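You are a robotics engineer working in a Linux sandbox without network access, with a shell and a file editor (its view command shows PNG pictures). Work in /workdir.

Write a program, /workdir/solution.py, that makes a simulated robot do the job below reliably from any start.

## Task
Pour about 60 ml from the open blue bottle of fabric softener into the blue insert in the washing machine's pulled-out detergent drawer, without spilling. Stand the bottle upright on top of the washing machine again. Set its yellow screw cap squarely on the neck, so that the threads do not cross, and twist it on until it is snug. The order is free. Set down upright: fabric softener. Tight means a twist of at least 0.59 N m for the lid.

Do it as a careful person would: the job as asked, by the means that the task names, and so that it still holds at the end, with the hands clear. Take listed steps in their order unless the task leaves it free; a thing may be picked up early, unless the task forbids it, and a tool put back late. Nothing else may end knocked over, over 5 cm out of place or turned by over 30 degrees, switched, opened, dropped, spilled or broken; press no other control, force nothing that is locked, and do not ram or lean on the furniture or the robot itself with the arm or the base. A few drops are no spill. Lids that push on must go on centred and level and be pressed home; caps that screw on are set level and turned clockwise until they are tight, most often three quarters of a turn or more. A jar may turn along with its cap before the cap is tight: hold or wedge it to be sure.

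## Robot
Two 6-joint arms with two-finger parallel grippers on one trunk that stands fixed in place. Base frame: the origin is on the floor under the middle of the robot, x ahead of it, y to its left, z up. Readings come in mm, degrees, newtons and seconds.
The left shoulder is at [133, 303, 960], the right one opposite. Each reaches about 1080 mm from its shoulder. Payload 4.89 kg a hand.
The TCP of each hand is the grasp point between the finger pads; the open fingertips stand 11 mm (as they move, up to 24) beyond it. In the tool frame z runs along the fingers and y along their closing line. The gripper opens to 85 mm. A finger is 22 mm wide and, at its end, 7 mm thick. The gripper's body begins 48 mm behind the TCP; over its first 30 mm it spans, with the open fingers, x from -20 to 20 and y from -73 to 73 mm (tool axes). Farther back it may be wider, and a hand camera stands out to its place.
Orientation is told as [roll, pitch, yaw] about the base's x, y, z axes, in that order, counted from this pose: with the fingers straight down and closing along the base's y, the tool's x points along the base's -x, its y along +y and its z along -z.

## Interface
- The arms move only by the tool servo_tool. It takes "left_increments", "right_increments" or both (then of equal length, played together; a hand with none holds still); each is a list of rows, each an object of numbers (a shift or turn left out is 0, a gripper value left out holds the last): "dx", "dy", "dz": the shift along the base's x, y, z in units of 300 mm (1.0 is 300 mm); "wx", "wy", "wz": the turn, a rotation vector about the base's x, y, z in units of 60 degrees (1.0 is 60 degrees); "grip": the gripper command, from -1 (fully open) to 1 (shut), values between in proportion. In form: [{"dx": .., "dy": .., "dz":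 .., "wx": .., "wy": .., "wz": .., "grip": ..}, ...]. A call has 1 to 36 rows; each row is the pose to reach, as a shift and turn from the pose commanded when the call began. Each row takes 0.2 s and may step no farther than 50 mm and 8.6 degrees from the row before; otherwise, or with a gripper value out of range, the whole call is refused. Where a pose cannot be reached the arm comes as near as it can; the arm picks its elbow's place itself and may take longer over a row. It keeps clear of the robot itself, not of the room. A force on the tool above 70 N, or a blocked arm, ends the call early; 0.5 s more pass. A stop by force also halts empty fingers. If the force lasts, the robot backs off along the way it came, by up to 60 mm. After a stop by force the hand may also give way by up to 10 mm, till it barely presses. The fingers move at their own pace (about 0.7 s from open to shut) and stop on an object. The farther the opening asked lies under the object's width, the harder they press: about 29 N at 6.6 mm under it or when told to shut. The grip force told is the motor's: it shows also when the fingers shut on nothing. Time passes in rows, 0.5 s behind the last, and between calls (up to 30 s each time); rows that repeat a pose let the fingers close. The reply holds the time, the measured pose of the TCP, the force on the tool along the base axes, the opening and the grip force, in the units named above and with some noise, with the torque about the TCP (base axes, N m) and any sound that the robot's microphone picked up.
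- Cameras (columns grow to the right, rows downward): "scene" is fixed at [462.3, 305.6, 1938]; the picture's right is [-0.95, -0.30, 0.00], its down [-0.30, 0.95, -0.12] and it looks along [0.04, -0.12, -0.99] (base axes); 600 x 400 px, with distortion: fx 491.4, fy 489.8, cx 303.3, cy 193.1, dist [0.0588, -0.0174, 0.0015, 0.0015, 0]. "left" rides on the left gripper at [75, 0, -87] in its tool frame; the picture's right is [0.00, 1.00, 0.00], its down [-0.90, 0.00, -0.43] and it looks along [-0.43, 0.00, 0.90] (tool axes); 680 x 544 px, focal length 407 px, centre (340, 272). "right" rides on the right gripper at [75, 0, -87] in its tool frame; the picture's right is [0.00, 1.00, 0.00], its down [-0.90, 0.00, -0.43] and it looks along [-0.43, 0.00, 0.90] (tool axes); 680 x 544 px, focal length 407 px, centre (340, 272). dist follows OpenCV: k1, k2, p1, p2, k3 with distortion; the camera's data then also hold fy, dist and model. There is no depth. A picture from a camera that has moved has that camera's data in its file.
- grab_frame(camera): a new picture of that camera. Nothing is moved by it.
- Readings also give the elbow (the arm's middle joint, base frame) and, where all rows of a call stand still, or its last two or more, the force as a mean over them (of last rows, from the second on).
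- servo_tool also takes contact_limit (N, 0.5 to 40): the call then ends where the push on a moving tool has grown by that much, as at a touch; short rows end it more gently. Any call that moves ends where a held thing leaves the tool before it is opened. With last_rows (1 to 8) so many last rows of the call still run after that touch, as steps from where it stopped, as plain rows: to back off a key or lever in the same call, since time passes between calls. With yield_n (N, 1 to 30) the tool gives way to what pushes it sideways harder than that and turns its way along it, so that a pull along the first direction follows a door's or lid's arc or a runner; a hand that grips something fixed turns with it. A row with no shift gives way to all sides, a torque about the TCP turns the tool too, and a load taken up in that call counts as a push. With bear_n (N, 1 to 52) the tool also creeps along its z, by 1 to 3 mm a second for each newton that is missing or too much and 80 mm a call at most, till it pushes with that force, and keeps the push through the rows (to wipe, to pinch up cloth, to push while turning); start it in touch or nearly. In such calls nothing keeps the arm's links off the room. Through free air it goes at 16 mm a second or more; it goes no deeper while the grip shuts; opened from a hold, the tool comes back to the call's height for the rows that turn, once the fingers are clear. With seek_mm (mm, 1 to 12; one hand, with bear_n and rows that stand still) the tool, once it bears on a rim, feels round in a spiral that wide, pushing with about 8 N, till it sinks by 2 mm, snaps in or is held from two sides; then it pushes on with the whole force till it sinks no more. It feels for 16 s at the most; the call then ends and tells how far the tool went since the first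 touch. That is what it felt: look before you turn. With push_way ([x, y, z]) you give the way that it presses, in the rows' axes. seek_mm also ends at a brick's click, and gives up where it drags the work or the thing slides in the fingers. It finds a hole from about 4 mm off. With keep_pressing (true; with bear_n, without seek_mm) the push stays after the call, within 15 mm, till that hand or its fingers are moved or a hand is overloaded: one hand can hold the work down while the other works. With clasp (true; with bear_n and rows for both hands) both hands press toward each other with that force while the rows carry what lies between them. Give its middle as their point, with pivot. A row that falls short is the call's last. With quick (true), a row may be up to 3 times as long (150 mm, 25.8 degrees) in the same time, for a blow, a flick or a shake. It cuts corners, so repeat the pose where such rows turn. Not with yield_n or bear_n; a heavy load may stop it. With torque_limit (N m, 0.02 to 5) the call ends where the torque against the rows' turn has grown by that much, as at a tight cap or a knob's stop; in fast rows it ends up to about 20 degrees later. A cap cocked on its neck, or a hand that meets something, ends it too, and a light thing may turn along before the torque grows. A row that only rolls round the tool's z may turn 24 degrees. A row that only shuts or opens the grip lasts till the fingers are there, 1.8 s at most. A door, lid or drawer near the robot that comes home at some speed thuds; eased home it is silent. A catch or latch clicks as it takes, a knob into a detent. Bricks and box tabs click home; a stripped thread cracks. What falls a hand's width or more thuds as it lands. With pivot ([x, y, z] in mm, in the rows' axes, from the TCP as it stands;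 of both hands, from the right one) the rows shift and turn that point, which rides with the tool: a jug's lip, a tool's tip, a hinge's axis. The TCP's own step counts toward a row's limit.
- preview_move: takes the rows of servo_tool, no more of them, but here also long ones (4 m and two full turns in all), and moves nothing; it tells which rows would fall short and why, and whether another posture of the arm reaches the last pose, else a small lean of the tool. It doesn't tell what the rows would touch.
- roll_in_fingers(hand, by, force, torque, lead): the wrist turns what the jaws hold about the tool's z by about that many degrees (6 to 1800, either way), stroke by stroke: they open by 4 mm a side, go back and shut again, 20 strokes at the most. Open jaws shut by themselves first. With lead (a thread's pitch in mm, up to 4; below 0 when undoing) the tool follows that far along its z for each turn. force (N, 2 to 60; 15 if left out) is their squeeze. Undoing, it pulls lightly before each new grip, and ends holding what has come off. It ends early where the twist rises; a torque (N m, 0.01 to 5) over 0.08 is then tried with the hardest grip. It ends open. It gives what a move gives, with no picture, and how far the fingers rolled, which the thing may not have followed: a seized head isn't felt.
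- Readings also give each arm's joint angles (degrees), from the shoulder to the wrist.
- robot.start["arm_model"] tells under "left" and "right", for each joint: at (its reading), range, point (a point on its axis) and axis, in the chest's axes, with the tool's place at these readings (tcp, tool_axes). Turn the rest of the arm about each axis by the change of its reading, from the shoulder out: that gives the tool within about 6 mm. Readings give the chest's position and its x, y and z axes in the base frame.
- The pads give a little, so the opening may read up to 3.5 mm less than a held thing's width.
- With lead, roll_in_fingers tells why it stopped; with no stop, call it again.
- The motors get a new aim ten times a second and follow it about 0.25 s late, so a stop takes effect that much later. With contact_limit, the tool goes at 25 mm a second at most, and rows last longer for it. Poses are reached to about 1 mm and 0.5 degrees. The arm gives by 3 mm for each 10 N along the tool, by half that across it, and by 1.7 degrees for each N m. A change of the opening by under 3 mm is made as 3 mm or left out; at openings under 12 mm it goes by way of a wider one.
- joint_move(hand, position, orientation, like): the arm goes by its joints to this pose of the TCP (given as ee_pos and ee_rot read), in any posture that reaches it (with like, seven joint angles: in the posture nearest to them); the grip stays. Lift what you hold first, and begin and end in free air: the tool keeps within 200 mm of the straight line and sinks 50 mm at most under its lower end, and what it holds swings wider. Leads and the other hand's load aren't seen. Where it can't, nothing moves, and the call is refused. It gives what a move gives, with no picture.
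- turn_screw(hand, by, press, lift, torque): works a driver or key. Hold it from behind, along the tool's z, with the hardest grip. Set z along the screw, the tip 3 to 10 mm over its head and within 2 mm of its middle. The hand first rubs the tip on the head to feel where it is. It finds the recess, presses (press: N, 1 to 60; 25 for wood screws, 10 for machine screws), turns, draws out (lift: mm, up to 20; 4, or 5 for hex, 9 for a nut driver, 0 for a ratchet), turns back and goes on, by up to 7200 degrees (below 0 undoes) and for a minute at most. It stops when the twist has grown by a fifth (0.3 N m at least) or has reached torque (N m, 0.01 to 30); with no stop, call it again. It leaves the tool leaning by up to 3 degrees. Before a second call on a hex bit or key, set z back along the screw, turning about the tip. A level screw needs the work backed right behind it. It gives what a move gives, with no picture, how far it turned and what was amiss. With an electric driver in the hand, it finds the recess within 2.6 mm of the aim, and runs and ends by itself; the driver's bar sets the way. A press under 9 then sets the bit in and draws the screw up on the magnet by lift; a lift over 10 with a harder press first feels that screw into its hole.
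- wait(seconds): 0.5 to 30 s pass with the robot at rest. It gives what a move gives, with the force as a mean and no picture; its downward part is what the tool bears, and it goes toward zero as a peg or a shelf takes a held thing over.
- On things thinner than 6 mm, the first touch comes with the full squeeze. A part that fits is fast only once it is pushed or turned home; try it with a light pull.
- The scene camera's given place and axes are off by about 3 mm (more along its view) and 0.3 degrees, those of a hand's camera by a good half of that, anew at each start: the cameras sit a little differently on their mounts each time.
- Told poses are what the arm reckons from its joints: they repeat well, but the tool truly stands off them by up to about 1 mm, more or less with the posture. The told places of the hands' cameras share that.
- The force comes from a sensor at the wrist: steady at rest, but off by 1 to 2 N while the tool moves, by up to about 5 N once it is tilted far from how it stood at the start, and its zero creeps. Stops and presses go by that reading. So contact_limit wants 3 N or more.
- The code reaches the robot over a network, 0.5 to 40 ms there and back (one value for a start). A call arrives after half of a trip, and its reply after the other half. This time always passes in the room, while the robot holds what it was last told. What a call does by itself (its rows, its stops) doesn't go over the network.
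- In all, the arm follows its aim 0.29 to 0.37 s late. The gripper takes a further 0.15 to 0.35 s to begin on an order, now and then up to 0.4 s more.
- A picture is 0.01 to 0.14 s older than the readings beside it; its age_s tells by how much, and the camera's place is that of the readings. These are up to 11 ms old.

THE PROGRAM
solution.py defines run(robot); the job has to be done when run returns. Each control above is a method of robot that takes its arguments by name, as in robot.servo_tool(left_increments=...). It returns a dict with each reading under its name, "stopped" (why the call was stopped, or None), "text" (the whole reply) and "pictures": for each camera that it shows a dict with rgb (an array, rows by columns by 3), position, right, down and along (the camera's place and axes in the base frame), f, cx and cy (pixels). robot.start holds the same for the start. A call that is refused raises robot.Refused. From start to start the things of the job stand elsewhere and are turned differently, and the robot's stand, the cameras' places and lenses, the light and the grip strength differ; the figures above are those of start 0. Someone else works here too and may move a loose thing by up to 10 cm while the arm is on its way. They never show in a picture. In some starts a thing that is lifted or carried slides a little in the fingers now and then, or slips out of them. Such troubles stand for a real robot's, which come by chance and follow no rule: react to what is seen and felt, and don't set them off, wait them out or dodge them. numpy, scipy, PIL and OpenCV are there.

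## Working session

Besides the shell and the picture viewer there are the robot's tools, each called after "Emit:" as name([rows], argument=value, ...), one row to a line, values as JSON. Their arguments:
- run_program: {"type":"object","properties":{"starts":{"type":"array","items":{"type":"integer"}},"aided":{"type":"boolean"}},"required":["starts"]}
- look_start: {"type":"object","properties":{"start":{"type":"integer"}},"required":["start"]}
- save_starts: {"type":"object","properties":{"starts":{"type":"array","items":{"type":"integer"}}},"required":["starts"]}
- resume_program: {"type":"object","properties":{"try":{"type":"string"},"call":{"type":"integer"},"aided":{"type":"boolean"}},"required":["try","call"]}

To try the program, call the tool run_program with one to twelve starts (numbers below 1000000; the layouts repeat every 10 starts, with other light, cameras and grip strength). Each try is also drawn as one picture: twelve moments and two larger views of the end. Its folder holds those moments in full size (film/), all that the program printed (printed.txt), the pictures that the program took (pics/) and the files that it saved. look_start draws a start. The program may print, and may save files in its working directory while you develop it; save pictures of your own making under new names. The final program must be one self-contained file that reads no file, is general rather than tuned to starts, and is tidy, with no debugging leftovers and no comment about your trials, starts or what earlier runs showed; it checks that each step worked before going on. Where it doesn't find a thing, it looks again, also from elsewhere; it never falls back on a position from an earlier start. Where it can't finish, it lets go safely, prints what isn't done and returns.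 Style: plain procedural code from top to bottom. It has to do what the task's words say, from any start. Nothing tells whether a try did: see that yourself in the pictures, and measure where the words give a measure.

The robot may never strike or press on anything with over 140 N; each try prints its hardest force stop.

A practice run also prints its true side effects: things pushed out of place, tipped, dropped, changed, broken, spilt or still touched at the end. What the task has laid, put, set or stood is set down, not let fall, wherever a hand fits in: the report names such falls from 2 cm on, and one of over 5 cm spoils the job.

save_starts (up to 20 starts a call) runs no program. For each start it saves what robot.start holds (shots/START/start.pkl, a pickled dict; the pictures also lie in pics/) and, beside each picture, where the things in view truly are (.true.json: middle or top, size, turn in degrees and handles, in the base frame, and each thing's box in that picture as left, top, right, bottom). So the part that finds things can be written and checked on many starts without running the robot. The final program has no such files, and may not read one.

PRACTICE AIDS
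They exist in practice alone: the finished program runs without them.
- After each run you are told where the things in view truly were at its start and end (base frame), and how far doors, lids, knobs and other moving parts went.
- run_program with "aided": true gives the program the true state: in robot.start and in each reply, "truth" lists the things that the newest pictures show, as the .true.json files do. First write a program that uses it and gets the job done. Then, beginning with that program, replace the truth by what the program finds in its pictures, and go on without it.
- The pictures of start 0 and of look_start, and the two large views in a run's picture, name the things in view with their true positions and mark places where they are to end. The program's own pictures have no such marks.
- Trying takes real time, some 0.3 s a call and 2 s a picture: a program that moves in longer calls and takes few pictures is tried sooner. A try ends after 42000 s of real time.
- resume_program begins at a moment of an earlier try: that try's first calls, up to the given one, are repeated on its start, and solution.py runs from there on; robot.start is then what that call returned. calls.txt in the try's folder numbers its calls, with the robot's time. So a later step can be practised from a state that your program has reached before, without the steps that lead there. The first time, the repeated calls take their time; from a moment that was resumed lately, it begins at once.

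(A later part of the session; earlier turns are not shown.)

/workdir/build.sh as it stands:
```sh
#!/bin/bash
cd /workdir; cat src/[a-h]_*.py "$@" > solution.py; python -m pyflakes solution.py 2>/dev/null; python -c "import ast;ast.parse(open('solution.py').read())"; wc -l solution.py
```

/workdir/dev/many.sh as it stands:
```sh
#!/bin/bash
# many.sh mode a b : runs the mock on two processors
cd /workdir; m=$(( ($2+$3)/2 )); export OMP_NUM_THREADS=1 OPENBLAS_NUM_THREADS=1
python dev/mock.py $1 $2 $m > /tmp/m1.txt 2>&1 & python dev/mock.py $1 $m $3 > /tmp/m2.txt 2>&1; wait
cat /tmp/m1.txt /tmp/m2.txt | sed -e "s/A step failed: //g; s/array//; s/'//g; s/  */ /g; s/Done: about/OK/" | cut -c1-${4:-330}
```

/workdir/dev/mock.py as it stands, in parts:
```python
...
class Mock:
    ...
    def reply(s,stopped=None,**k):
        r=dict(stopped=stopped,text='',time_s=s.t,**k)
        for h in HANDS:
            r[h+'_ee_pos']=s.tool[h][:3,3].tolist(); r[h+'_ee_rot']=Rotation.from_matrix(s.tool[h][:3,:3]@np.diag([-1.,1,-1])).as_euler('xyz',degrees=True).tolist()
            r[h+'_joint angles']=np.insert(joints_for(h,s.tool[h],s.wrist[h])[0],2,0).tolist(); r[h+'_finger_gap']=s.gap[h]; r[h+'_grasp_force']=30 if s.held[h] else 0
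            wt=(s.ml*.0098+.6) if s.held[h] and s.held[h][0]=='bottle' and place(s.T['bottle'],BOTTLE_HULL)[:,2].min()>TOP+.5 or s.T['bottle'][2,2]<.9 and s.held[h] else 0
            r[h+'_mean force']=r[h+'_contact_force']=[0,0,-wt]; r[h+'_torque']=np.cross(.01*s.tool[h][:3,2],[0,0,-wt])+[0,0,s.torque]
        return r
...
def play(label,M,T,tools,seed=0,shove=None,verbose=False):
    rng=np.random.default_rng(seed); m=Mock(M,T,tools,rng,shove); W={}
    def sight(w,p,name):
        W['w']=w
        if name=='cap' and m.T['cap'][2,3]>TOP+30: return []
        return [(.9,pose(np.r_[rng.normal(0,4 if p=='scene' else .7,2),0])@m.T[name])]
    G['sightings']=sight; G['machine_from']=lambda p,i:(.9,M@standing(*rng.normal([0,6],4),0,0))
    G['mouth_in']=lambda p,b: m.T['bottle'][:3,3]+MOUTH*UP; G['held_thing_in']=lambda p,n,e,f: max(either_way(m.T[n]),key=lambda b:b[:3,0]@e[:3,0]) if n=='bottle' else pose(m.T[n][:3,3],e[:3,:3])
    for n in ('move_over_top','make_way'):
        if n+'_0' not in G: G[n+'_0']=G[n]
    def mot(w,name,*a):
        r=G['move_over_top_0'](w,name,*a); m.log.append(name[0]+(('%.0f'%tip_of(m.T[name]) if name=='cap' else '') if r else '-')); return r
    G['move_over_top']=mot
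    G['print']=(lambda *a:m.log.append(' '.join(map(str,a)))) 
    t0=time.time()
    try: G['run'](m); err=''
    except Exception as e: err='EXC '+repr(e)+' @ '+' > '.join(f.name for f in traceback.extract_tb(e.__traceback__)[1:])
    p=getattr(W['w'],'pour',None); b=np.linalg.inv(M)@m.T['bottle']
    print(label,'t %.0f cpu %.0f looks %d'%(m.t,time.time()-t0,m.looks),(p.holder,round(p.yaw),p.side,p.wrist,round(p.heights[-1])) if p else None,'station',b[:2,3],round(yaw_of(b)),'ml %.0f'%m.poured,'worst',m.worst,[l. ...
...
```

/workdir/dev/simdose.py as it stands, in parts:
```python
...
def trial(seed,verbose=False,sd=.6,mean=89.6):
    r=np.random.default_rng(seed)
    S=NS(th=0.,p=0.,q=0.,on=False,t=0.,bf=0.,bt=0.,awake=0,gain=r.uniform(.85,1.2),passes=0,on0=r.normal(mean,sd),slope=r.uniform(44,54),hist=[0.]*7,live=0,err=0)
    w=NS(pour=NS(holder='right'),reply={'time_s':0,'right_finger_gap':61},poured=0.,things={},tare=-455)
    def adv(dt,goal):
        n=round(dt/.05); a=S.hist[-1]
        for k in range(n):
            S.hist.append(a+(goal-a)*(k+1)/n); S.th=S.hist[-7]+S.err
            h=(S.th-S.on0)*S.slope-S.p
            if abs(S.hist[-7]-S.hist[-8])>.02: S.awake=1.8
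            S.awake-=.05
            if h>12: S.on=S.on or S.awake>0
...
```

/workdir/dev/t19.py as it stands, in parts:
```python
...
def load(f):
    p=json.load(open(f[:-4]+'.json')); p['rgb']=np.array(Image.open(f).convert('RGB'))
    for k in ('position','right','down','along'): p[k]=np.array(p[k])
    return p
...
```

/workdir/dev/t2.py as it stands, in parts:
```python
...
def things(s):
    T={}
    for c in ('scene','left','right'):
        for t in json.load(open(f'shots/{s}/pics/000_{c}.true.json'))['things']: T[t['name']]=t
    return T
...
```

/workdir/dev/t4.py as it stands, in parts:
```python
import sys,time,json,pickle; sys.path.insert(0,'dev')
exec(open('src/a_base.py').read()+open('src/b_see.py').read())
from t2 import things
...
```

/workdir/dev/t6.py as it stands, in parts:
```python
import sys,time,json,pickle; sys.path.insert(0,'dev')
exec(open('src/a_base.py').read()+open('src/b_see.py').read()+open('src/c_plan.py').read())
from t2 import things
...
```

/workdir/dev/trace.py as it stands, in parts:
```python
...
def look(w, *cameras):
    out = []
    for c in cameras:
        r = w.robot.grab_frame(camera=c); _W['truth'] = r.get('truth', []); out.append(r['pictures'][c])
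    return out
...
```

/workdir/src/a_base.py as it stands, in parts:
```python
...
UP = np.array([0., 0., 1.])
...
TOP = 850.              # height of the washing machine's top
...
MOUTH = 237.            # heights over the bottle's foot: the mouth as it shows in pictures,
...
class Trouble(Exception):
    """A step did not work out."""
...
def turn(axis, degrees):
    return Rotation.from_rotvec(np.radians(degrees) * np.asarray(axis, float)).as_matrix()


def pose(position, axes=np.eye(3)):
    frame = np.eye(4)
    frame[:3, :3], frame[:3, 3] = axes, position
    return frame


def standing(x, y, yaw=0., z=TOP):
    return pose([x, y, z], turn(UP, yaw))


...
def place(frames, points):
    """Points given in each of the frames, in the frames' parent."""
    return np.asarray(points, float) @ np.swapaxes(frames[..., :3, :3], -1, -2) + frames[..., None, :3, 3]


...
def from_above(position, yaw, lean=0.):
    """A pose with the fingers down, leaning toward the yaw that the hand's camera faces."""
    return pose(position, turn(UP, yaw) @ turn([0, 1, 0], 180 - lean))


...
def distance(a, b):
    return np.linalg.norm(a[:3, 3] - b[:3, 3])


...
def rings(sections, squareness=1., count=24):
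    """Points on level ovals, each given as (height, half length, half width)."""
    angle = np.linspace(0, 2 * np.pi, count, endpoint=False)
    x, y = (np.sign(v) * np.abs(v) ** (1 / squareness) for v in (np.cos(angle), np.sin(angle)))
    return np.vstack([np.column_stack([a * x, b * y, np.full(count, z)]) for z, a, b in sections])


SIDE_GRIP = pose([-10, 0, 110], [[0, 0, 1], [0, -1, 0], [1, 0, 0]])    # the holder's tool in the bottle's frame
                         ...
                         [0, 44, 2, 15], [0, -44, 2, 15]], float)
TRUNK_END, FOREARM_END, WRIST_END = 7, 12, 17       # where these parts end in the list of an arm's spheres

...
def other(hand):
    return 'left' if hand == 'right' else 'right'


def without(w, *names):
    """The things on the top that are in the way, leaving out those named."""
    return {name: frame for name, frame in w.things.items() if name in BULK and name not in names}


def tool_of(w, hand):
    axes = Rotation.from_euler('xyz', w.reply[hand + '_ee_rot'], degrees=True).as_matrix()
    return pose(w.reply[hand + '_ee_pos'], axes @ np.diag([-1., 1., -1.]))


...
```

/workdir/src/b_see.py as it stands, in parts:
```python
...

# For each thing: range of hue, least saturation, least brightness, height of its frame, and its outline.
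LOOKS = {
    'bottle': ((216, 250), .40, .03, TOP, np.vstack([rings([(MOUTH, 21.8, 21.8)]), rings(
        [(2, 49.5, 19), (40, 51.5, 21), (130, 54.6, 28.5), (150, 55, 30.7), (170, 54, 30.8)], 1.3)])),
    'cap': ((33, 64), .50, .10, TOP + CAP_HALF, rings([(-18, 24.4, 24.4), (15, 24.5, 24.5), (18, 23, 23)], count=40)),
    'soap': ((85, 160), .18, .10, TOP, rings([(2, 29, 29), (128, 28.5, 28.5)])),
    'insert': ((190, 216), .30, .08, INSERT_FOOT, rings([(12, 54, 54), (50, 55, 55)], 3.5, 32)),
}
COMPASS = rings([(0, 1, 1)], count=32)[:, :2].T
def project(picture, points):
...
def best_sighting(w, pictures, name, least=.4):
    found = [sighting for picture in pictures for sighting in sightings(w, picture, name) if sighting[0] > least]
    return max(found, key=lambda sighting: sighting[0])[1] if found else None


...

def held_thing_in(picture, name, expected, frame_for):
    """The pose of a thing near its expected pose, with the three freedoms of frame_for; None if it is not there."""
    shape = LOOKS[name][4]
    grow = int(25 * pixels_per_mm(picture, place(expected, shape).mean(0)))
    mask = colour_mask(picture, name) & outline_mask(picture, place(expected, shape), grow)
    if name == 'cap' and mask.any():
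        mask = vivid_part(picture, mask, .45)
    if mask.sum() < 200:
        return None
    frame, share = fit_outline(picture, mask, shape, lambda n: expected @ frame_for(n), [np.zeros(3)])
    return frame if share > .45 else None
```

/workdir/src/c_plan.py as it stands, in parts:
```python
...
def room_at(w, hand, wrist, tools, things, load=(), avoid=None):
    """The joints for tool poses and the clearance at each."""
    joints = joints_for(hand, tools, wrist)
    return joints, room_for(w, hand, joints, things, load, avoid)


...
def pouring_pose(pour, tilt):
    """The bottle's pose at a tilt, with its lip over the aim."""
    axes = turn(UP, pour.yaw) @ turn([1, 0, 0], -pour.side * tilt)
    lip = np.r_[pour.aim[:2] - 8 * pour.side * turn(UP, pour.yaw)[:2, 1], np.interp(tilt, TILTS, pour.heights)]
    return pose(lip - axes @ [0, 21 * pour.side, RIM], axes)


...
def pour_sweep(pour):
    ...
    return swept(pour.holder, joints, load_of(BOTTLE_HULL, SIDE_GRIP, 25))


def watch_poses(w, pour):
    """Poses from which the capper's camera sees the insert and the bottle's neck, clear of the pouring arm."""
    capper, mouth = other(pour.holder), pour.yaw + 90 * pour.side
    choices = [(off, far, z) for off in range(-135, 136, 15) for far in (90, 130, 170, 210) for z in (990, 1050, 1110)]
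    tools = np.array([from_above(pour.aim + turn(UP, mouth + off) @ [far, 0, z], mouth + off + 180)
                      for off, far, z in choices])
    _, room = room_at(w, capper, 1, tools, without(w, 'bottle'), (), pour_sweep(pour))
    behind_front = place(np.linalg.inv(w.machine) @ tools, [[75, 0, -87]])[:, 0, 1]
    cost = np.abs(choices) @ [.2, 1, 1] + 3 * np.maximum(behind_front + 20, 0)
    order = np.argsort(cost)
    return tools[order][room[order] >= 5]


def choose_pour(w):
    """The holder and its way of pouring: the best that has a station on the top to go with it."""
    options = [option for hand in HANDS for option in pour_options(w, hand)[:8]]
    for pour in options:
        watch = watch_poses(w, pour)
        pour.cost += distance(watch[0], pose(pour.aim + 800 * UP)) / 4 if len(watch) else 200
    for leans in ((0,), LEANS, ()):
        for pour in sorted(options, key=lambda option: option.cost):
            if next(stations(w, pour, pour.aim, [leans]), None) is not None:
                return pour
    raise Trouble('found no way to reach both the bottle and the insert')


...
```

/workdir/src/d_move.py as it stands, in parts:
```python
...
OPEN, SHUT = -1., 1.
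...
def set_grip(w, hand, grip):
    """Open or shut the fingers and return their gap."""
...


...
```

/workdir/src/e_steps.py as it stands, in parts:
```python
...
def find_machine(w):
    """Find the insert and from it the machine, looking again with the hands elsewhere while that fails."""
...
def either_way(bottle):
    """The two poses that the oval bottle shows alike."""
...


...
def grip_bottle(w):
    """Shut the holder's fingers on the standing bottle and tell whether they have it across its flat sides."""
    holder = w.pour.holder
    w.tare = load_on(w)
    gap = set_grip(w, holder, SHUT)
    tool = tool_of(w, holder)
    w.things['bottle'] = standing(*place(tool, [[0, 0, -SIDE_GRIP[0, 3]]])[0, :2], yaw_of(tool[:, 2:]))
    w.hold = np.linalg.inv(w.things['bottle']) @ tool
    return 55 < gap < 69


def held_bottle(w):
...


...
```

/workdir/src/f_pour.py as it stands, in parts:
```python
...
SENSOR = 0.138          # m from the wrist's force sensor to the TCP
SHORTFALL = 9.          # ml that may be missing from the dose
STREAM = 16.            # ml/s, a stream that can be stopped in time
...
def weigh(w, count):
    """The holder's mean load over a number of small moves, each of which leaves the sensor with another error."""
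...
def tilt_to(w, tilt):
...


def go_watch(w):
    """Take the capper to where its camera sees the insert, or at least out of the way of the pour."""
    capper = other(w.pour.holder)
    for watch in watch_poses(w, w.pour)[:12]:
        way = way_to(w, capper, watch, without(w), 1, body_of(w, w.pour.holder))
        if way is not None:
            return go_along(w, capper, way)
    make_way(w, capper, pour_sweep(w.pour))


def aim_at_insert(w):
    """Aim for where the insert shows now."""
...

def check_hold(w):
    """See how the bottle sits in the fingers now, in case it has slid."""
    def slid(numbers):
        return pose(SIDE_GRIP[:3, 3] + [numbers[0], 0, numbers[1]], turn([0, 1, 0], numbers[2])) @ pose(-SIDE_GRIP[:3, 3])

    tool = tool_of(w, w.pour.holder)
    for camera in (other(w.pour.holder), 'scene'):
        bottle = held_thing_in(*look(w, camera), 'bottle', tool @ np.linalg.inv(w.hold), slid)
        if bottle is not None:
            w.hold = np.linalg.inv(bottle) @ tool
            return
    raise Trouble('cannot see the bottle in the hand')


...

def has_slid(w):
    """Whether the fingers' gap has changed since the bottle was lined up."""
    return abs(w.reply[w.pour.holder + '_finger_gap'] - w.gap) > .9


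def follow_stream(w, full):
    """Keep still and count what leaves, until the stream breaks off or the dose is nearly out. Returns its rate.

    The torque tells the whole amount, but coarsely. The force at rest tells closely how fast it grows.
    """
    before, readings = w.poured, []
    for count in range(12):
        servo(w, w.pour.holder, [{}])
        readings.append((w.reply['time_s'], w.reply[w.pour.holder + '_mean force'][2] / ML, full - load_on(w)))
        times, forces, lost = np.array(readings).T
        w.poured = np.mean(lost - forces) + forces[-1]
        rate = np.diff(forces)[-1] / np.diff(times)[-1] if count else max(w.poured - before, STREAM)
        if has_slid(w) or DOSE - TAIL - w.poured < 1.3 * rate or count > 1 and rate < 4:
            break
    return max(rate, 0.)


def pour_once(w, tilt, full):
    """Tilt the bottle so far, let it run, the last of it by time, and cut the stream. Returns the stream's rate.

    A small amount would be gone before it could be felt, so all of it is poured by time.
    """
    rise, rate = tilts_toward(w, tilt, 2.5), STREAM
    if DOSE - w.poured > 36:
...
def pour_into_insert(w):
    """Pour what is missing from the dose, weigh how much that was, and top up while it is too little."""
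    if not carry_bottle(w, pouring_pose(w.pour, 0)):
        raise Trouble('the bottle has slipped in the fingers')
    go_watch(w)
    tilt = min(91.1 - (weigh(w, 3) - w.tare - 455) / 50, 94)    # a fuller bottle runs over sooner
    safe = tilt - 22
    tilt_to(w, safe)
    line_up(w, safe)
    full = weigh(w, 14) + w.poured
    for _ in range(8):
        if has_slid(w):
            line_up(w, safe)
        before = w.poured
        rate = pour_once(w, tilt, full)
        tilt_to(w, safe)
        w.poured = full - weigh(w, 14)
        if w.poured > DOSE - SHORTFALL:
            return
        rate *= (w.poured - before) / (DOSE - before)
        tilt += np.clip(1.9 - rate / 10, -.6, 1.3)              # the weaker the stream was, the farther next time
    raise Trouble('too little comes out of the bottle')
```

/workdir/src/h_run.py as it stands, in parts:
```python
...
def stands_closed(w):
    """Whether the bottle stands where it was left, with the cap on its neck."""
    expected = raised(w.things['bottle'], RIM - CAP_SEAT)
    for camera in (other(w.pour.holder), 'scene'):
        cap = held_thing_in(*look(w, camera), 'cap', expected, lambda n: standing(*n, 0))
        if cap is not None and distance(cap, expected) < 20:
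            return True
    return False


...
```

```bash
cd /workdir && cp -r src dev/src_v1 && python - <<'E'
import re
def swap(f,a,b):
    s=open(f).read(); assert s.count(a)==1,(f,a,s.count(a)); open(f,'w').write(s.replace(a,b))
swap('src/b_see.py','''# For each thing: range of hue, least saturation, least brightness, height of its frame, and its outline.
LOOKS = {
    'bottle': ((216, 250), .40, .03, TOP, np.vstack([rings([(MOUTH, 21.8, 21.8)]), rings(
        [(2, 49.5, 19), (40, 51.5, 21), (130, 54.6, 28.5), (150, 55, 30.7), (170, 54, 30.8)], 1.3)])),
''','''# For each thing: range of hue, least saturation, least brightness, height of its frame, and its outline.
# The standing bottle mirrors the white top, so that its foot shows slimmer than when it is lifted.
BOTTLE_HEAD = np.vstack([rings([(MOUTH, 21.8, 21.8)]), rings([(150, 55, 30.7), (170, 54, 30.8)], 1.3)])
LOOKS = {
    'bottle': ((216, 250), .40, .03, TOP,
               np.vstack([BOTTLE_HEAD, rings([(2, 49.5, 19), (40, 51.5, 21), (130, 54.6, 28.5)], 1.3)])),
    'lifted bottle': ((216, 250), .40, .03, TOP, np.vstack([BOTTLE_HEAD, rings([(0, 52, 29), (10, 56, 33)], 1.3)])),
''')
swap('src/b_see.py','''def held_thing_in(picture, name, expected, frame_for):''','''def held_thing_in(picture, name, expected, frame_for, least=.45):''')
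swap('src/b_see.py','''    return frame if share > .45 else None''','''    return frame if share > least else None''')
s=open('src/c_plan.py').read(); a=s.index('def watch_poses'); b=s.index('def choose_pour')
s=s[:a]+'''def watch_poses(w, pour):
    """Poses clear of the pouring arm from which the capper sees the insert and the tilted bottle, and what each costs.

    A pose costs more the more of them is outside the picture or hidden, and the higher it is.
    """
    bottle = pouring_pose(pour, 70)
    tools = np.array([pose(pour.aim, from_above(pour.aim, yaw)[:3, :3]) for yaw in range(0, 360, 30)])
    shifts = np.tile(np.eye(4), (324, 1, 1))
    shifts[:, :3, 3] = np.mgrid[-240:241:60, -240:241:60, 1030:1271:80].reshape(3, -1).T
    tools = (shifts[:, None] @ tools).reshape(-1, 4, 4)
    cameras = tools @ HAND_CAMERA
    sights = np.vstack([place(bottle, LOOKS['lifted bottle'][4][::3]), place(w.things['insert'], LOOKS['insert'][4][::3])])
    x, y, depth = place(np.linalg.inv(cameras), sights).T
    x, y = np.abs(x / depth), y / depth
    shown = (x < .78) & (y > -.6) & (y < np.where(x < .3, .45, .1))      # the fingers fill the lower corners
    behind_front = np.maximum((np.linalg.inv(w.machine) @ cameras)[:, 1, 3] + 20, 0)
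    behind_holder = np.maximum(-(np.linalg.inv(bottle) @ cameras)[:, 0, 3] - 80, 0)
    aslant = np.linalg.norm(cameras[:, :2, 3] - pour.aim[:2], axis=1)
    cost = 1500 * (1 - shown.mean(0)) + 2 * behind_front + behind_holder + (aslant + tools[:, 2, 3] - 1030) / 2
    best = np.argsort(cost)[:400]
    best = best[room_at(w, other(pour.holder), 1, tools[best], without(w, 'bottle'), (), pour_sweep(pour))[1] >= 5]
    return tools[best], cost[best]


'''+s[b:]
open('src/c_plan.py','w').write(s)
swap('src/c_plan.py','''        watch = watch_poses(w, pour)
        pour.cost += distance(watch[0], pose(pour.aim + 800 * UP)) / 4 if len(watch) else 200
''','''        pour.cost += min([*watch_poses(w, pour)[1], 600]) / 4
''')
swap('src/a_base.py','''TRUNK_END, FOREARM_END''','''HAND_CAMERA = pose([75, 0, -87], turn([0, 1, 0], -25.5) @ turn(UP, 90))       # x to its right, z along its view
TRUNK_END, FOREARM_END''')
swap('src/f_pour.py','watch_poses(w, w.pour)[:12]','watch_poses(w, w.pour)[0][:12]')
swap('src/f_pour.py','SHORTFALL = 9. ','SHORTFALL = 7. ')
swap('src/f_pour.py','min(91.1 - (weigh(w, 3) - w.tare - 455) / 50, 94) ','min(91.1 - (weigh(w, 3) - w.tare - 430) / 40, 95) ')
s=open('src/f_pour.py').read(); a=s.index('def check_hold'); b=s.index('def follow_stream')
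s=s[:a]+'''def has_slid(w):
    """Whether the fingers' gap has changed since the bottle's place in them was last known."""
    return abs(w.reply[w.pour.holder + '_finger_gap'] - w.gap) > .9


def check_hold(w):
    """See how the bottle sits in the fingers now, in case it has slid. The far camera is the less exact one."""
    def slid(numbers):
        return pose(SIDE_GRIP[:3, 3] + [numbers[0], 0, numbers[1]], turn([0, 1, 0], numbers[2])) @ pose(-SIDE_GRIP[:3, 3])

    tool = tool_of(w, w.pour.holder)
    for camera in (other(w.pour.holder), 'scene'):
        bottle = held_thing_in(*look(w, camera), 'lifted bottle', held_bottle(w), slid, .6)
        if bottle is not None:
            w.hold, w.gap = np.linalg.inv(bottle) @ tool, w.reply[w.pour.holder + '_finger_gap']
        if not has_slid(w):
            return
    raise Trouble('the bottle has slid in the fingers and does not show')


def line_up(w, tilt):
    """Bring the lip of the tilted bottle over the insert as both show now."""
    aim_at_insert(w)
    check_hold(w)
    tilt_to(w, tilt)


'''+s[b:]
open('src/f_pour.py','w').write(s)
swap('src/e_steps.py','''    gap = set_grip(w, holder, SHUT)
    tool = tool_of(w, holder)''','''    w.gap = set_grip(w, holder, SHUT)
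    tool = tool_of(w, holder)''')
swap('src/e_steps.py','return 55 < gap < 69','return 55 < w.gap < 69')
swap('src/h_run.py','distance(cap, expected) < 20','distance(cap, expected) < 35')
swap('dev/mock.py',"lambda p,n,e,f: max(either_way(m.T[n]),key=lambda b:b[:3,0]@e[:3,0]) if n=='bottle'","lambda p,n,e,f,l=0: max([m.T['bottle']@standing(0,0,a,0) for a in (0,180)],key=lambda b:b[:3,0]@e[:3,0]) if n!='cap'")
E
cat > dev/t21.py <<'E'
import sys,time,pickle
from t19 import *
np.set_printoptions(precision=0,suppress=True,linewidth=200)
print(HAND_CAMERA[:3,:3].T.round(2).tolist())
for s in range(20):
    st=pickle.load(open(f'shots/{s}/start.pkl','rb')); w=SimpleNamespace(robot=SimpleNamespace(start=st),reply=st,machine=None,things={})
    pics=find_machine(w)
    for n in ('bottle','cap','soap'): w.things[n]=best_sighting(w,pics,n)
    t=time.time(); p=choose_pour(w); t=time.time()-t; tools,cost=watch_poses(w,p)
    cam=tools[0]@HAND_CAMERA; pic=dict(position=cam[:3,3],right=cam[:3,0],down=cam[:3,1],along=cam[:3,2],f=407,cx=340,cy=272)
    b=project(pic,place(pouring_pose(p,70),LOOKS['lifted bottle'][4])); i=project(pic,place(w.things['insert'],LOOKS['insert'][4]))
    print(s,p.holder,round(p.yaw),p.side,p.wrist,round(p.heights[-1]),'%.1fs'%t,len(tools),cost[[0,5,11]],tools[0][:3,3]-p.aim,'cam in bottle',(np.linalg.inv(pouring_pose(p,70))@cam)[:3,3],'bottle px',b.min(0),b.max(0),'insert',i.min(0),i.max(0))
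E
python dev/t21.py
```

```text
Traceback (most recent call last):
  File "<stdin>", line 49, in <module>
  File "<stdin>", line 3, in swap
AssertionError: ('src/a_base.py', 'TRUNK_END, FOREARM_END', 2)
Traceback (most recent call last):
  File "/workdir/dev/t21.py", line 4, in <module>
    print(HAND_CAMERA[:3,:3].T.round(2).tolist())
          ^^^^^^^^^^^
NameError: name 'HAND_CAMERA' is not defined
```

```bash
cd /workdir && python - <<'E'
def swap(f,a,b):
    s=open(f).read(); assert s.count(a)==1,(f,a,s.count(a)); open(f,'w').write(s.replace(a,b))
swap('src/a_base.py','''TRUNK_END, FOREARM_END, WRIST_END =''','''HAND_CAMERA = pose([75, 0, -87], turn([0, 1, 0], -25.5) @ turn(UP, 90))       # x to its right, z along its view
TRUNK_END, FOREARM_END, WRIST_END =''')
swap('src/f_pour.py','watch_poses(w, w.pour)[:12]','watch_poses(w, w.pour)[0][:12]')
swap('src/f_pour.py','SHORTFALL = 9. ','SHORTFALL = 7. ')
swap('src/f_pour.py','min(91.1 - (weigh(w, 3) - w.tare - 455) / 50, 94) ','min(91.1 - (weigh(w, 3) - w.tare - 430) / 40, 95) ')
s=open('src/f_pour.py').read(); a=s.index('def check_hold'); b=s.index('def follow_stream')
s=s[:a]+'''def has_slid(w):
    """Whether the fingers' gap has changed since the bottle's place in them was last known."""
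    return abs(w.reply[w.pour.holder + '_finger_gap'] - w.gap) > .9


def check_hold(w):
    """See how the bottle sits in the fingers now, in case it has slid. The far camera is the less exact one."""
    def slid(numbers):
        return pose(SIDE_GRIP[:3, 3] + [numbers[0], 0, numbers[1]], turn([0, 1, 0], numbers[2])) @ pose(-SIDE_GRIP[:3, 3])

    tool = tool_of(w, w.pour.holder)
    for camera in (other(w.pour.holder), 'scene'):
        bottle = held_thing_in(*look(w, camera), 'lifted bottle', held_bottle(w), slid, .6)
        if bottle is not None:
            w.hold, w.gap = np.linalg.inv(bottle) @ tool, w.reply[w.pour.holder + '_finger_gap']
        if not has_slid(w):
            return
    raise Trouble('the bottle has slid in the fingers and does not show')


def line_up(w, tilt):
    """Bring the lip of the tilted bottle over the insert as both show now."""
    aim_at_insert(w)
    check_hold(w)
    tilt_to(w, tilt)


'''+s[b:]
open('src/f_pour.py','w').write(s)
swap('src/e_steps.py','''    gap = set_grip(w, holder, SHUT)
    tool = tool_of(w, holder)''','''    w.gap = set_grip(w, holder, SHUT)
    tool = tool_of(w, holder)''')
swap('src/e_steps.py','return 55 < gap < 69','return 55 < w.gap < 69')
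swap('src/h_run.py','distance(cap, expected) < 20','distance(cap, expected) < 35')
swap('dev/mock.py',"lambda p,n,e,f: max(either_way(m.T[n]),key=lambda b:b[:3,0]@e[:3,0]) if n=='bottle'","lambda p,n,e,f,l=0: max([m.T['bottle']@standing(0,0,a,0) for a in (0,180)],key=lambda b:b[:3,0]@e[:3,0]) if n!='cap'")
E
python dev/t21.py
```

```text
[[0.0, 1.0, 0.0], [-0.9, 0.0, -0.43], [-0.43, 0.0, 0.9]]
0 right 60 1 -1 868 4.3s 216 [ 88. 111. 123.] [   0.  -60. 1190.] cam in bottle [  13. -303.  398.] bottle px [366. 100.] [592. 270.] insert [285.  30.] [392. 147.]
1 right 45 1 -1 868 5.1s 209 [ 88. 111. 118.] [  60.    0. 1190.] cam in bottle [ -11. -302.  400.] bottle px [133. 115.] [326. 307.] insert [289.  35.] [392. 146.]
2 right 30 1 -1 876 10.2s 205 [ 99. 118. 131.] [   0.  -60. 1190.] cam in bottle [  35. -311.  377.] bottle px [330. 111.] [561. 277.] insert [256.  33.] [372. 161.]
3 right 45 1 -1 868 3.7s 157 [ 88. 111. 123.] [   0.  -60. 1190.] cam in bottle [  11. -302.  400.] bottle px [354. 115.] [547. 307.] insert [288.  35.] [392. 145.]
4 right 45 1 -1 868 4.1s 168 [ 88. 111. 118.] [   0.  -60. 1190.] cam in bottle [  11. -302.  400.] bottle px [354. 115.] [547. 307.] insert [287.  33.] [390. 147.]
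5 right 45 1 -1 868 4.6s 207 [ 88. 111. 118.] [   0.  -60. 1190.] cam in bottle [  11. -302.  400.] bottle px [354. 115.] [547. 307.] insert [288.  35.] [392. 145.]
6 right 30 1 -1 876 4.4s 177 [ 99. 123. 129.] [   0.  -60. 1190.] cam in bottle [  35. -311.  377.] bottle px [330. 111.] [561. 277.] insert [256.  39.] [366. 156.]
7 left -45 1 -1 868 3.7s 158 [ 99. 123. 129.] [ -60.    0. 1190.] cam in bottle [  30. -314.  369.] bottle px [339.  74.] [595. 228.] insert [252.  29.] [375. 164.]
8 right 150 -1 1 884 3.2s 169 [ 88. 128. 136.] [ -60.    0. 1190.] cam in bottle [-13. 303. 398.] bottle px [366. 100.] [592. 270.] insert [281.  30.] [390. 149.]
9 right 45 1 -1 868 4.1s 218 [ 88. 111. 118.] [  60.    0. 1190.] cam in bottle [ -11. -302.  400.] bottle px [133. 115.] [326. 307.] insert [287.  34.] [391. 146.]
10 right 60 1 -1 868 4.1s 214 [ 88. 111. 123.] [   0.  -60. 1190.] cam in bottle [  13. -303.  398.] bottle px [366. 100.] [592. 270.] insert [284.  30.] [393. 149.]
11 right 45 1 -1 868 4.3s 211 [ 88. 111. 118.] [  60.    0. 1190.] cam in bottle [ -11. -302.  400.] bottle px [133. 115.] [326. 307.] insert [288.  35.] [392. 145.]
12 right 30 1 -1 876 8.3s 210 [ 99. 118. 131.] [   0.  -60. 1190.] cam in bottle [  35. -311.  377.] bottle px [330. 111.] [561. 277.] insert [256.  33.] [372. 161.]
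13 right 45 1 -1 868 3.5s 157 [ 88. 111. 123.] [   0.  -60. 1190.] cam in bottle [  11. -302.  400.] bottle px [354. 115.] [547. 307.] insert [288.  35.] [392. 145.]
14 right 45 1 -1 868 4.2s 167 [ 88. 111. 118.] [   0.  -60. 1190.] cam in bottle [  11. -302.  400.] bottle px [354. 115.] [547. 307.] insert [288.  35.] [392. 145.]
15 right 45 1 -1 868 4.0s 209 [ 88. 111. 118.] [   0.  -60. 1190.] cam in bottle [  11. -302.  400.] bottle px [354. 115.] [547. 307.] insert [288.  35.] [391. 145.]
16 right 15 1 -1 876 4.2s 179 [ 99. 118. 129.] [   0.  -60. 1190.] cam in bottle [  38. -308.  386.] bottle px [318. 126.] [517. 313.] insert [256.  38.] [365. 155.]
17 left -45 1 -1 868 3.6s 121 [ 99. 129. 151.] [ -60.    0. 1190.] cam in bottle [  30. -314.  369.] bottle px [339.  74.] [595. 228.] insert [252.  29.] [376. 164.]
18 right 150 -1 1 884 3.2s 167 [ 99. 129. 142.] [   0.  -60. 1190.] cam in bottle [-30. 298. 412.] bottle px [250. 149.] [366. 354.] insert [254.  35.] [363. 152.]
19 right 45 1 -1 868 4.1s 209 [ 88. 111. 118.] [   0.  -60. 1190.] cam in bottle [  11. -302.  400.] bottle px [354. 115.] [547. 307.] insert [288.  35.] [391. 145.]
```

```bash
cd /workdir && ./build.sh dev/trace.py && time dev/many.sh real 0 40 190; dev/many.sh fake 0 48 200 | grep -v "OK [56][0-9] ml\] $"; python dev/simdose.py
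```

```text
1510 solution.py
0 t 268 cpu 6 looks 13 (right, 60, 1, -1, 868) station [214. 231.] 60 ml 55 worst (-3.7, right, joint, ([ 217., 275., 1060.]), 34) [b, OK 55 ml] 
1 t 247 cpu 6 looks 11 (right, 45, 1, -1, 868) station [212. 199.] 45 ml 57 worst (-0.0, right, servo, ([552., 264., 960.]), 243) [OK 57 ml] 
2 t 389 cpu 14 looks 29 (right, 30, 1, -1, 868) station [373. 128.] 75 ml 62 worst (-8.8, left, servo, ([590., 199., 925.]), 312) [c-, cannot stand the cap upright within reach., c-, cannot 
3 t 266 cpu 6 looks 13 (right, 30, 1, -1, 868) station [249. 195.] -150 ml 65 worst (-0.0, right, servo, ([637., 262., 960.]), 263) [b, OK 65 ml] 
4 t 322 cpu 6 looks 13 (right, 30, 1, -1, 868) station [251. 192.] -150 ml 68 worst (-0.9, right, servo, ([ 415., 277., 1074.]), 38) [b, OK 68 ml] 
5 t 266 cpu 6 looks 13 (right, 45, 1, -1, 868) station [247. 201.] 45 ml 54 worst (-0.0, right, servo, ([587., 266., 960.]), 262) [b, OK 54 ml] 
6 t 270 cpu 5 looks 13 (right, 30, 1, -1, 868) station [256. 199.] 30 ml 57 worst (-11.0, right, servo, ([ 572., -127., 876.]), 138) [b, OK 57 ml] 
7 t 272 cpu 5 looks 13 (left, -45, 1, -1, 884) station [295. 196.] 180 ml 55 worst (-0.0, left, servo, ([637., -45., 960.]), 269) [b, OK 55 ml] 
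8 t 264 cpu 4 looks 13 (right, 150, -1, 1, 884) station [ 94. 130.] 150 ml 61 worst (-1.9, right, servo, ([ 331., -118., 890.]), 135) [b, OK 61 ml] 
9 t 267 cpu 6 looks 13 (right, 45, 1, -1, 868) station [211. 232.] -135 ml 53 worst (-9.1, left, servo, ([ 441., 423., 1276.]), 1) [b, OK 53 ml] 
10 t 322 cpu 5 looks 13 (right, 60, 1, -1, 868) station [213. 236.] 60 ml 68 worst (-0.0, right, servo, ([555., 299., 960.]), 318) [b, OK 68 ml] 
11 t 244 cpu 5 looks 11 (right, 45, 1, -1, 868) station [250. 201.] 45 ml 64 worst (-0.0, right, servo, ([590., 266., 960.]), 241) [OK 64 ml] 
12 t 309 cpu 14 looks 21 (right, 60, 1, -1, 868) station [285. 161.] 60 ml 62 worst (-7.2, right, servo, ([588., -74., 876.]), 58) [c-, cannot stand the cap upright within reach., c0, OK 62 
13 t 267 cpu 6 looks 13 (right, 30, 1, -1, 868) station [210. 196.] -150 ml 53 worst (-1.1, right, servo, ([586., 212., 985.]), 174) [b, OK 53 ml] 
14 t 270 cpu 6 looks 13 (right, 45, 1, -1, 868) station [252. 202.] -135 ml 54 worst (-4.6, right, servo, ([ 612., -125., 877.]), 93) [b, OK 54 ml] 
15 t 245 cpu 6 looks 11 (right, 45, 1, -1, 868) station [213. 192.] -135 ml 54 worst (-0.0, right, servo, ([553., 257., 960.]), 242) [OK 54 ml] 
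16 t 264 cpu 6 looks 13 (right, 60, 1, -1, 876) station [209. 228.] 60 ml 56 worst (-1.9, right, servo, ([636., -73., 883.]), 136) [b, OK 56 ml] 
17 t 277 cpu 5 looks 13 (left, -45, 1, -1, 868) station [287. 197.] -180 ml 54 worst (-3.2, left, servo, ([ 203., -209., 876.]), 96) [b, OK 54 ml] 
18 t 259 cpu 5 looks 13 (right, 150, -1, 1, 884) station [ 92. 132.] -30 ml 59 worst (-1.0, left, servo, ([ 637., 209., 1063.]), 190) [b, OK 59 ml] 
19 t 272 cpu 6 looks 13 (right, 45, 1, -1, 868) station [248. 201.] 45 ml 59 worst (-0.0, right, servo, ([588., 265., 960.]), 268) [b, OK 59 ml] 
20 t 270 cpu 6 looks 14 (right, 60, 1, -1, 868) station [246. 194.] -120 ml 62 worst (-0.0, right, servo, ([588., 257., 960.]), 266) [b, OK 62 ml] 
21 t 247 cpu 6 looks 12 (right, 45, 1, -1, 868) station [246. 197.] 45 ml 55 worst (-0.0, right, servo, ([586., 262., 960.]), 243) [OK 55 ml] 
22 t 247 cpu 6 looks 11 (right, 30, 1, -1, 868) station [255. 197.] 30 ml 60 worst (-7.0, right, servo, ([ 526., -132., 877.]), 63) [OK 60 ml] 
23 t 266 cpu 6 looks 14 (right, 45, 1, -1, 868) station [252. 201.] -135 ml 54 worst (-3.7, right, servo, ([ 628., -127., 876.]), 138) [b, OK 54 ml] 
24 t 270 cpu 6 looks 14 (right, 45, 1, -1, 868) station [245. 202.] -135 ml 61 worst (-5.7, right, servo, ([ 610., -124., 878.]), 87) [b, OK 61 ml] 
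25 t 271 cpu 6 looks 14 (right, 45, 1, -1, 868) station [248. 171.] 45 ml 64 worst (-0.0, right, servo, ([588., 236., 960.]), 268) [b, OK 64 ml] 
26 t 262 cpu 6 looks 14 (right, 15, 1, -1, 868) station [249. 203.] 30 ml 58 worst (-7.3, right, servo, ([ 532., -139., 876.]), 113) [b, OK 58 ml] 
27 t 275 cpu 5 looks 14 (left, -45, 1, -1, 884) station [254. 196.] -180 ml 54 worst (-0.0, left, servo, ([608., -16., 960.]), 271) [b, OK 54 ml] 
28 t 269 cpu 5 looks 14 (right, 150, -1, 1, 884) station [ 85. 128.] 150 ml 54 worst (-0.8, right, servo, ([ 331., -118., 891.]), 86) [b, OK 54 ml] 
29 t 272 cpu 6 looks 14 (right, 45, 1, -1, 868) station [210. 236.] -135 ml 66 worst (-9.5, left, servo, ([ 441., 423., 1276.]), 1) [b, OK 66 ml] 
30 t 296 cpu 6 looks 16 (right, 60, 1, -1, 868) station [256. 198.] 60 ml 62 worst (-0.0, right, servo, ([598., 262., 960.]), 293) [b, c0, OK 62 ml] 
31 t 309 cpu 6 looks 14 (right, 45, 1, -1, 868) station [211. 203.] 45 ml 53 worst (-0.0, right, servo, ([551., 268., 960.]), 306) [c0, OK 53 ml] 
32 t 353 cpu 15 looks 22 (right, 60, 1, -1, 876) station [332. 117.] 60 ml 64 worst (-4.6, left, servo, ([529., 190., 925.]), 274) [c-, cannot stand the cap upright within reach., c0, OK 64 
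33 t 266 cpu 5 looks 13 (right, 45, 1, -1, 868) station [212. 205.] -135 ml 59 worst (-3.0, right, servo, ([ 624., -127., 878.]), 84) [b, OK 59 ml] 
34 t 273 cpu 6 looks 14 (right, 30, 1, -1, 868) station [211. 199.] -150 ml 67 worst (-0.0, right, servo, ([600., 266., 960.]), 269) [b, OK 67 ml] 
35 t 248 cpu 6 looks 12 (right, 45, 1, -1, 868) station [210. 200.] -135 ml 61 worst (-0.0, right, servo, ([550., 265., 960.]), 245) [OK 61 ml] 
36 t 264 cpu 6 looks 14 (right, 15, 1, -1, 876) station [210. 194.] 30 ml 63 worst (-1.6, right, servo, ([ 532., -142., 885.]), 113) [b, OK 63 ml] 
37 t 279 cpu 5 looks 14 (left, -45, 1, -1, 868) station [284. 200.] 180 ml 54 worst (-6.4, left, servo, ([ 203., -207., 877.]), 146) [b, OK 54 ml] 
38 t 280 cpu 5 looks 16 (right, 150, -1, 1, 884) station [ 94. 126.] -30 ml 58 worst (-0.0, right, servo, ([399., 193., 960.]), 276) [b, c0, OK 58 ml] 
39 t 270 cpu 6 looks 14 (right, 45, 1, -1, 868) station [218. 232.] 45 ml 58 worst (-0.0, right, servo, ([558., 296., 960.]), 266) [b, OK 58 ml] 
(4, (-447, -72, 0)) t 407 cpu 13 looks 23 (right, 45, 1, -1, 892) station [292. 227.] 75 ml 68 worst (-12.0, right, servo, ([611., 212., 960.]), 305) [b, c-, cannot stand the cap upright within reach.
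(28, (-447, -72, 0)) t 351 cpu 6 looks 24 (right, 60, 1, -1, 868) station [285. 236.] 75 ml 54 worst (-4.9, right, servo, ([689., -64., 875.]), 90) [b, c-, cannot stand the cap upright within reach., 
real	2m19.191s
user	4m5.950s
sys	0m23.169s
Traceback (most recent call last):
  File "/workdir/dev/simdose.py", line 39, in <module>
    x=np.array([trial(s,mean=mean,sd=.4) for s in range(400)]); print(mean,'mean %.1f sd %.1f'%(x[:,0].mean(),x[:,0].std()),np.percentile(x[:,0],[0,1,5,25,50,75,95,99,100]).round(),np.bincount(x[:,1].astype(int)),'live %.1f'%x[:,2].mean())
                ~~~~~^^^^^^^^^^^^^^^^^^^
  File "/workdir/dev/simdose.py", line 34, in trial
    try: G['pour_into_insert'](w)
         ~~~~~~~~~~~~~~~~~~~~~^^^
  File "<string>", line 1245, in pour_into_insert
  File "<string>", line 1177, in has_slid
AttributeError: 'types.SimpleNamespace' object has no attribute 'gap'
```

```bash
cd /workdir && sed -i 's/things={},tare=-455)/things={},tare=-455,gap=61)/' dev/simdose.py && python dev/simdose.py; ./build.sh dev/trace.py
```

```text
88.6 mean 60.5 sd 5.4 [47. 51. 53. 56. 60. 64. 70. 76. 85.] [  0 180 140  80] live 6.8
89.1 mean 60.2 sd 4.8 [49. 51. 53. 57. 60. 63. 68. 72. 79.] [  0  84 219  96   1] live 8.6
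89.6 mean 60.2 sd 4.8 [47. 51. 53. 57. 60. 63. 68. 72. 77.] [  0  18 256 113  13] live 10.4
90.1 mean 59.9 sd 4.8 [50. 51. 53. 57. 59. 63. 68. 73. 79.] [  0   1 166 176  57] live 12.8
90.6 mean 60.1 sd 4.8 [49. 51. 52. 57. 60. 63. 68. 72. 74.] [  0   0  60 239  96   5] live 15.3
92 mean 60.0 sd 4.8 [49. 51. 53. 57. 60. 63. 68. 72. 79.] [  0   0   0  50 268  78   4] live 22.0
1510 solution.py
```

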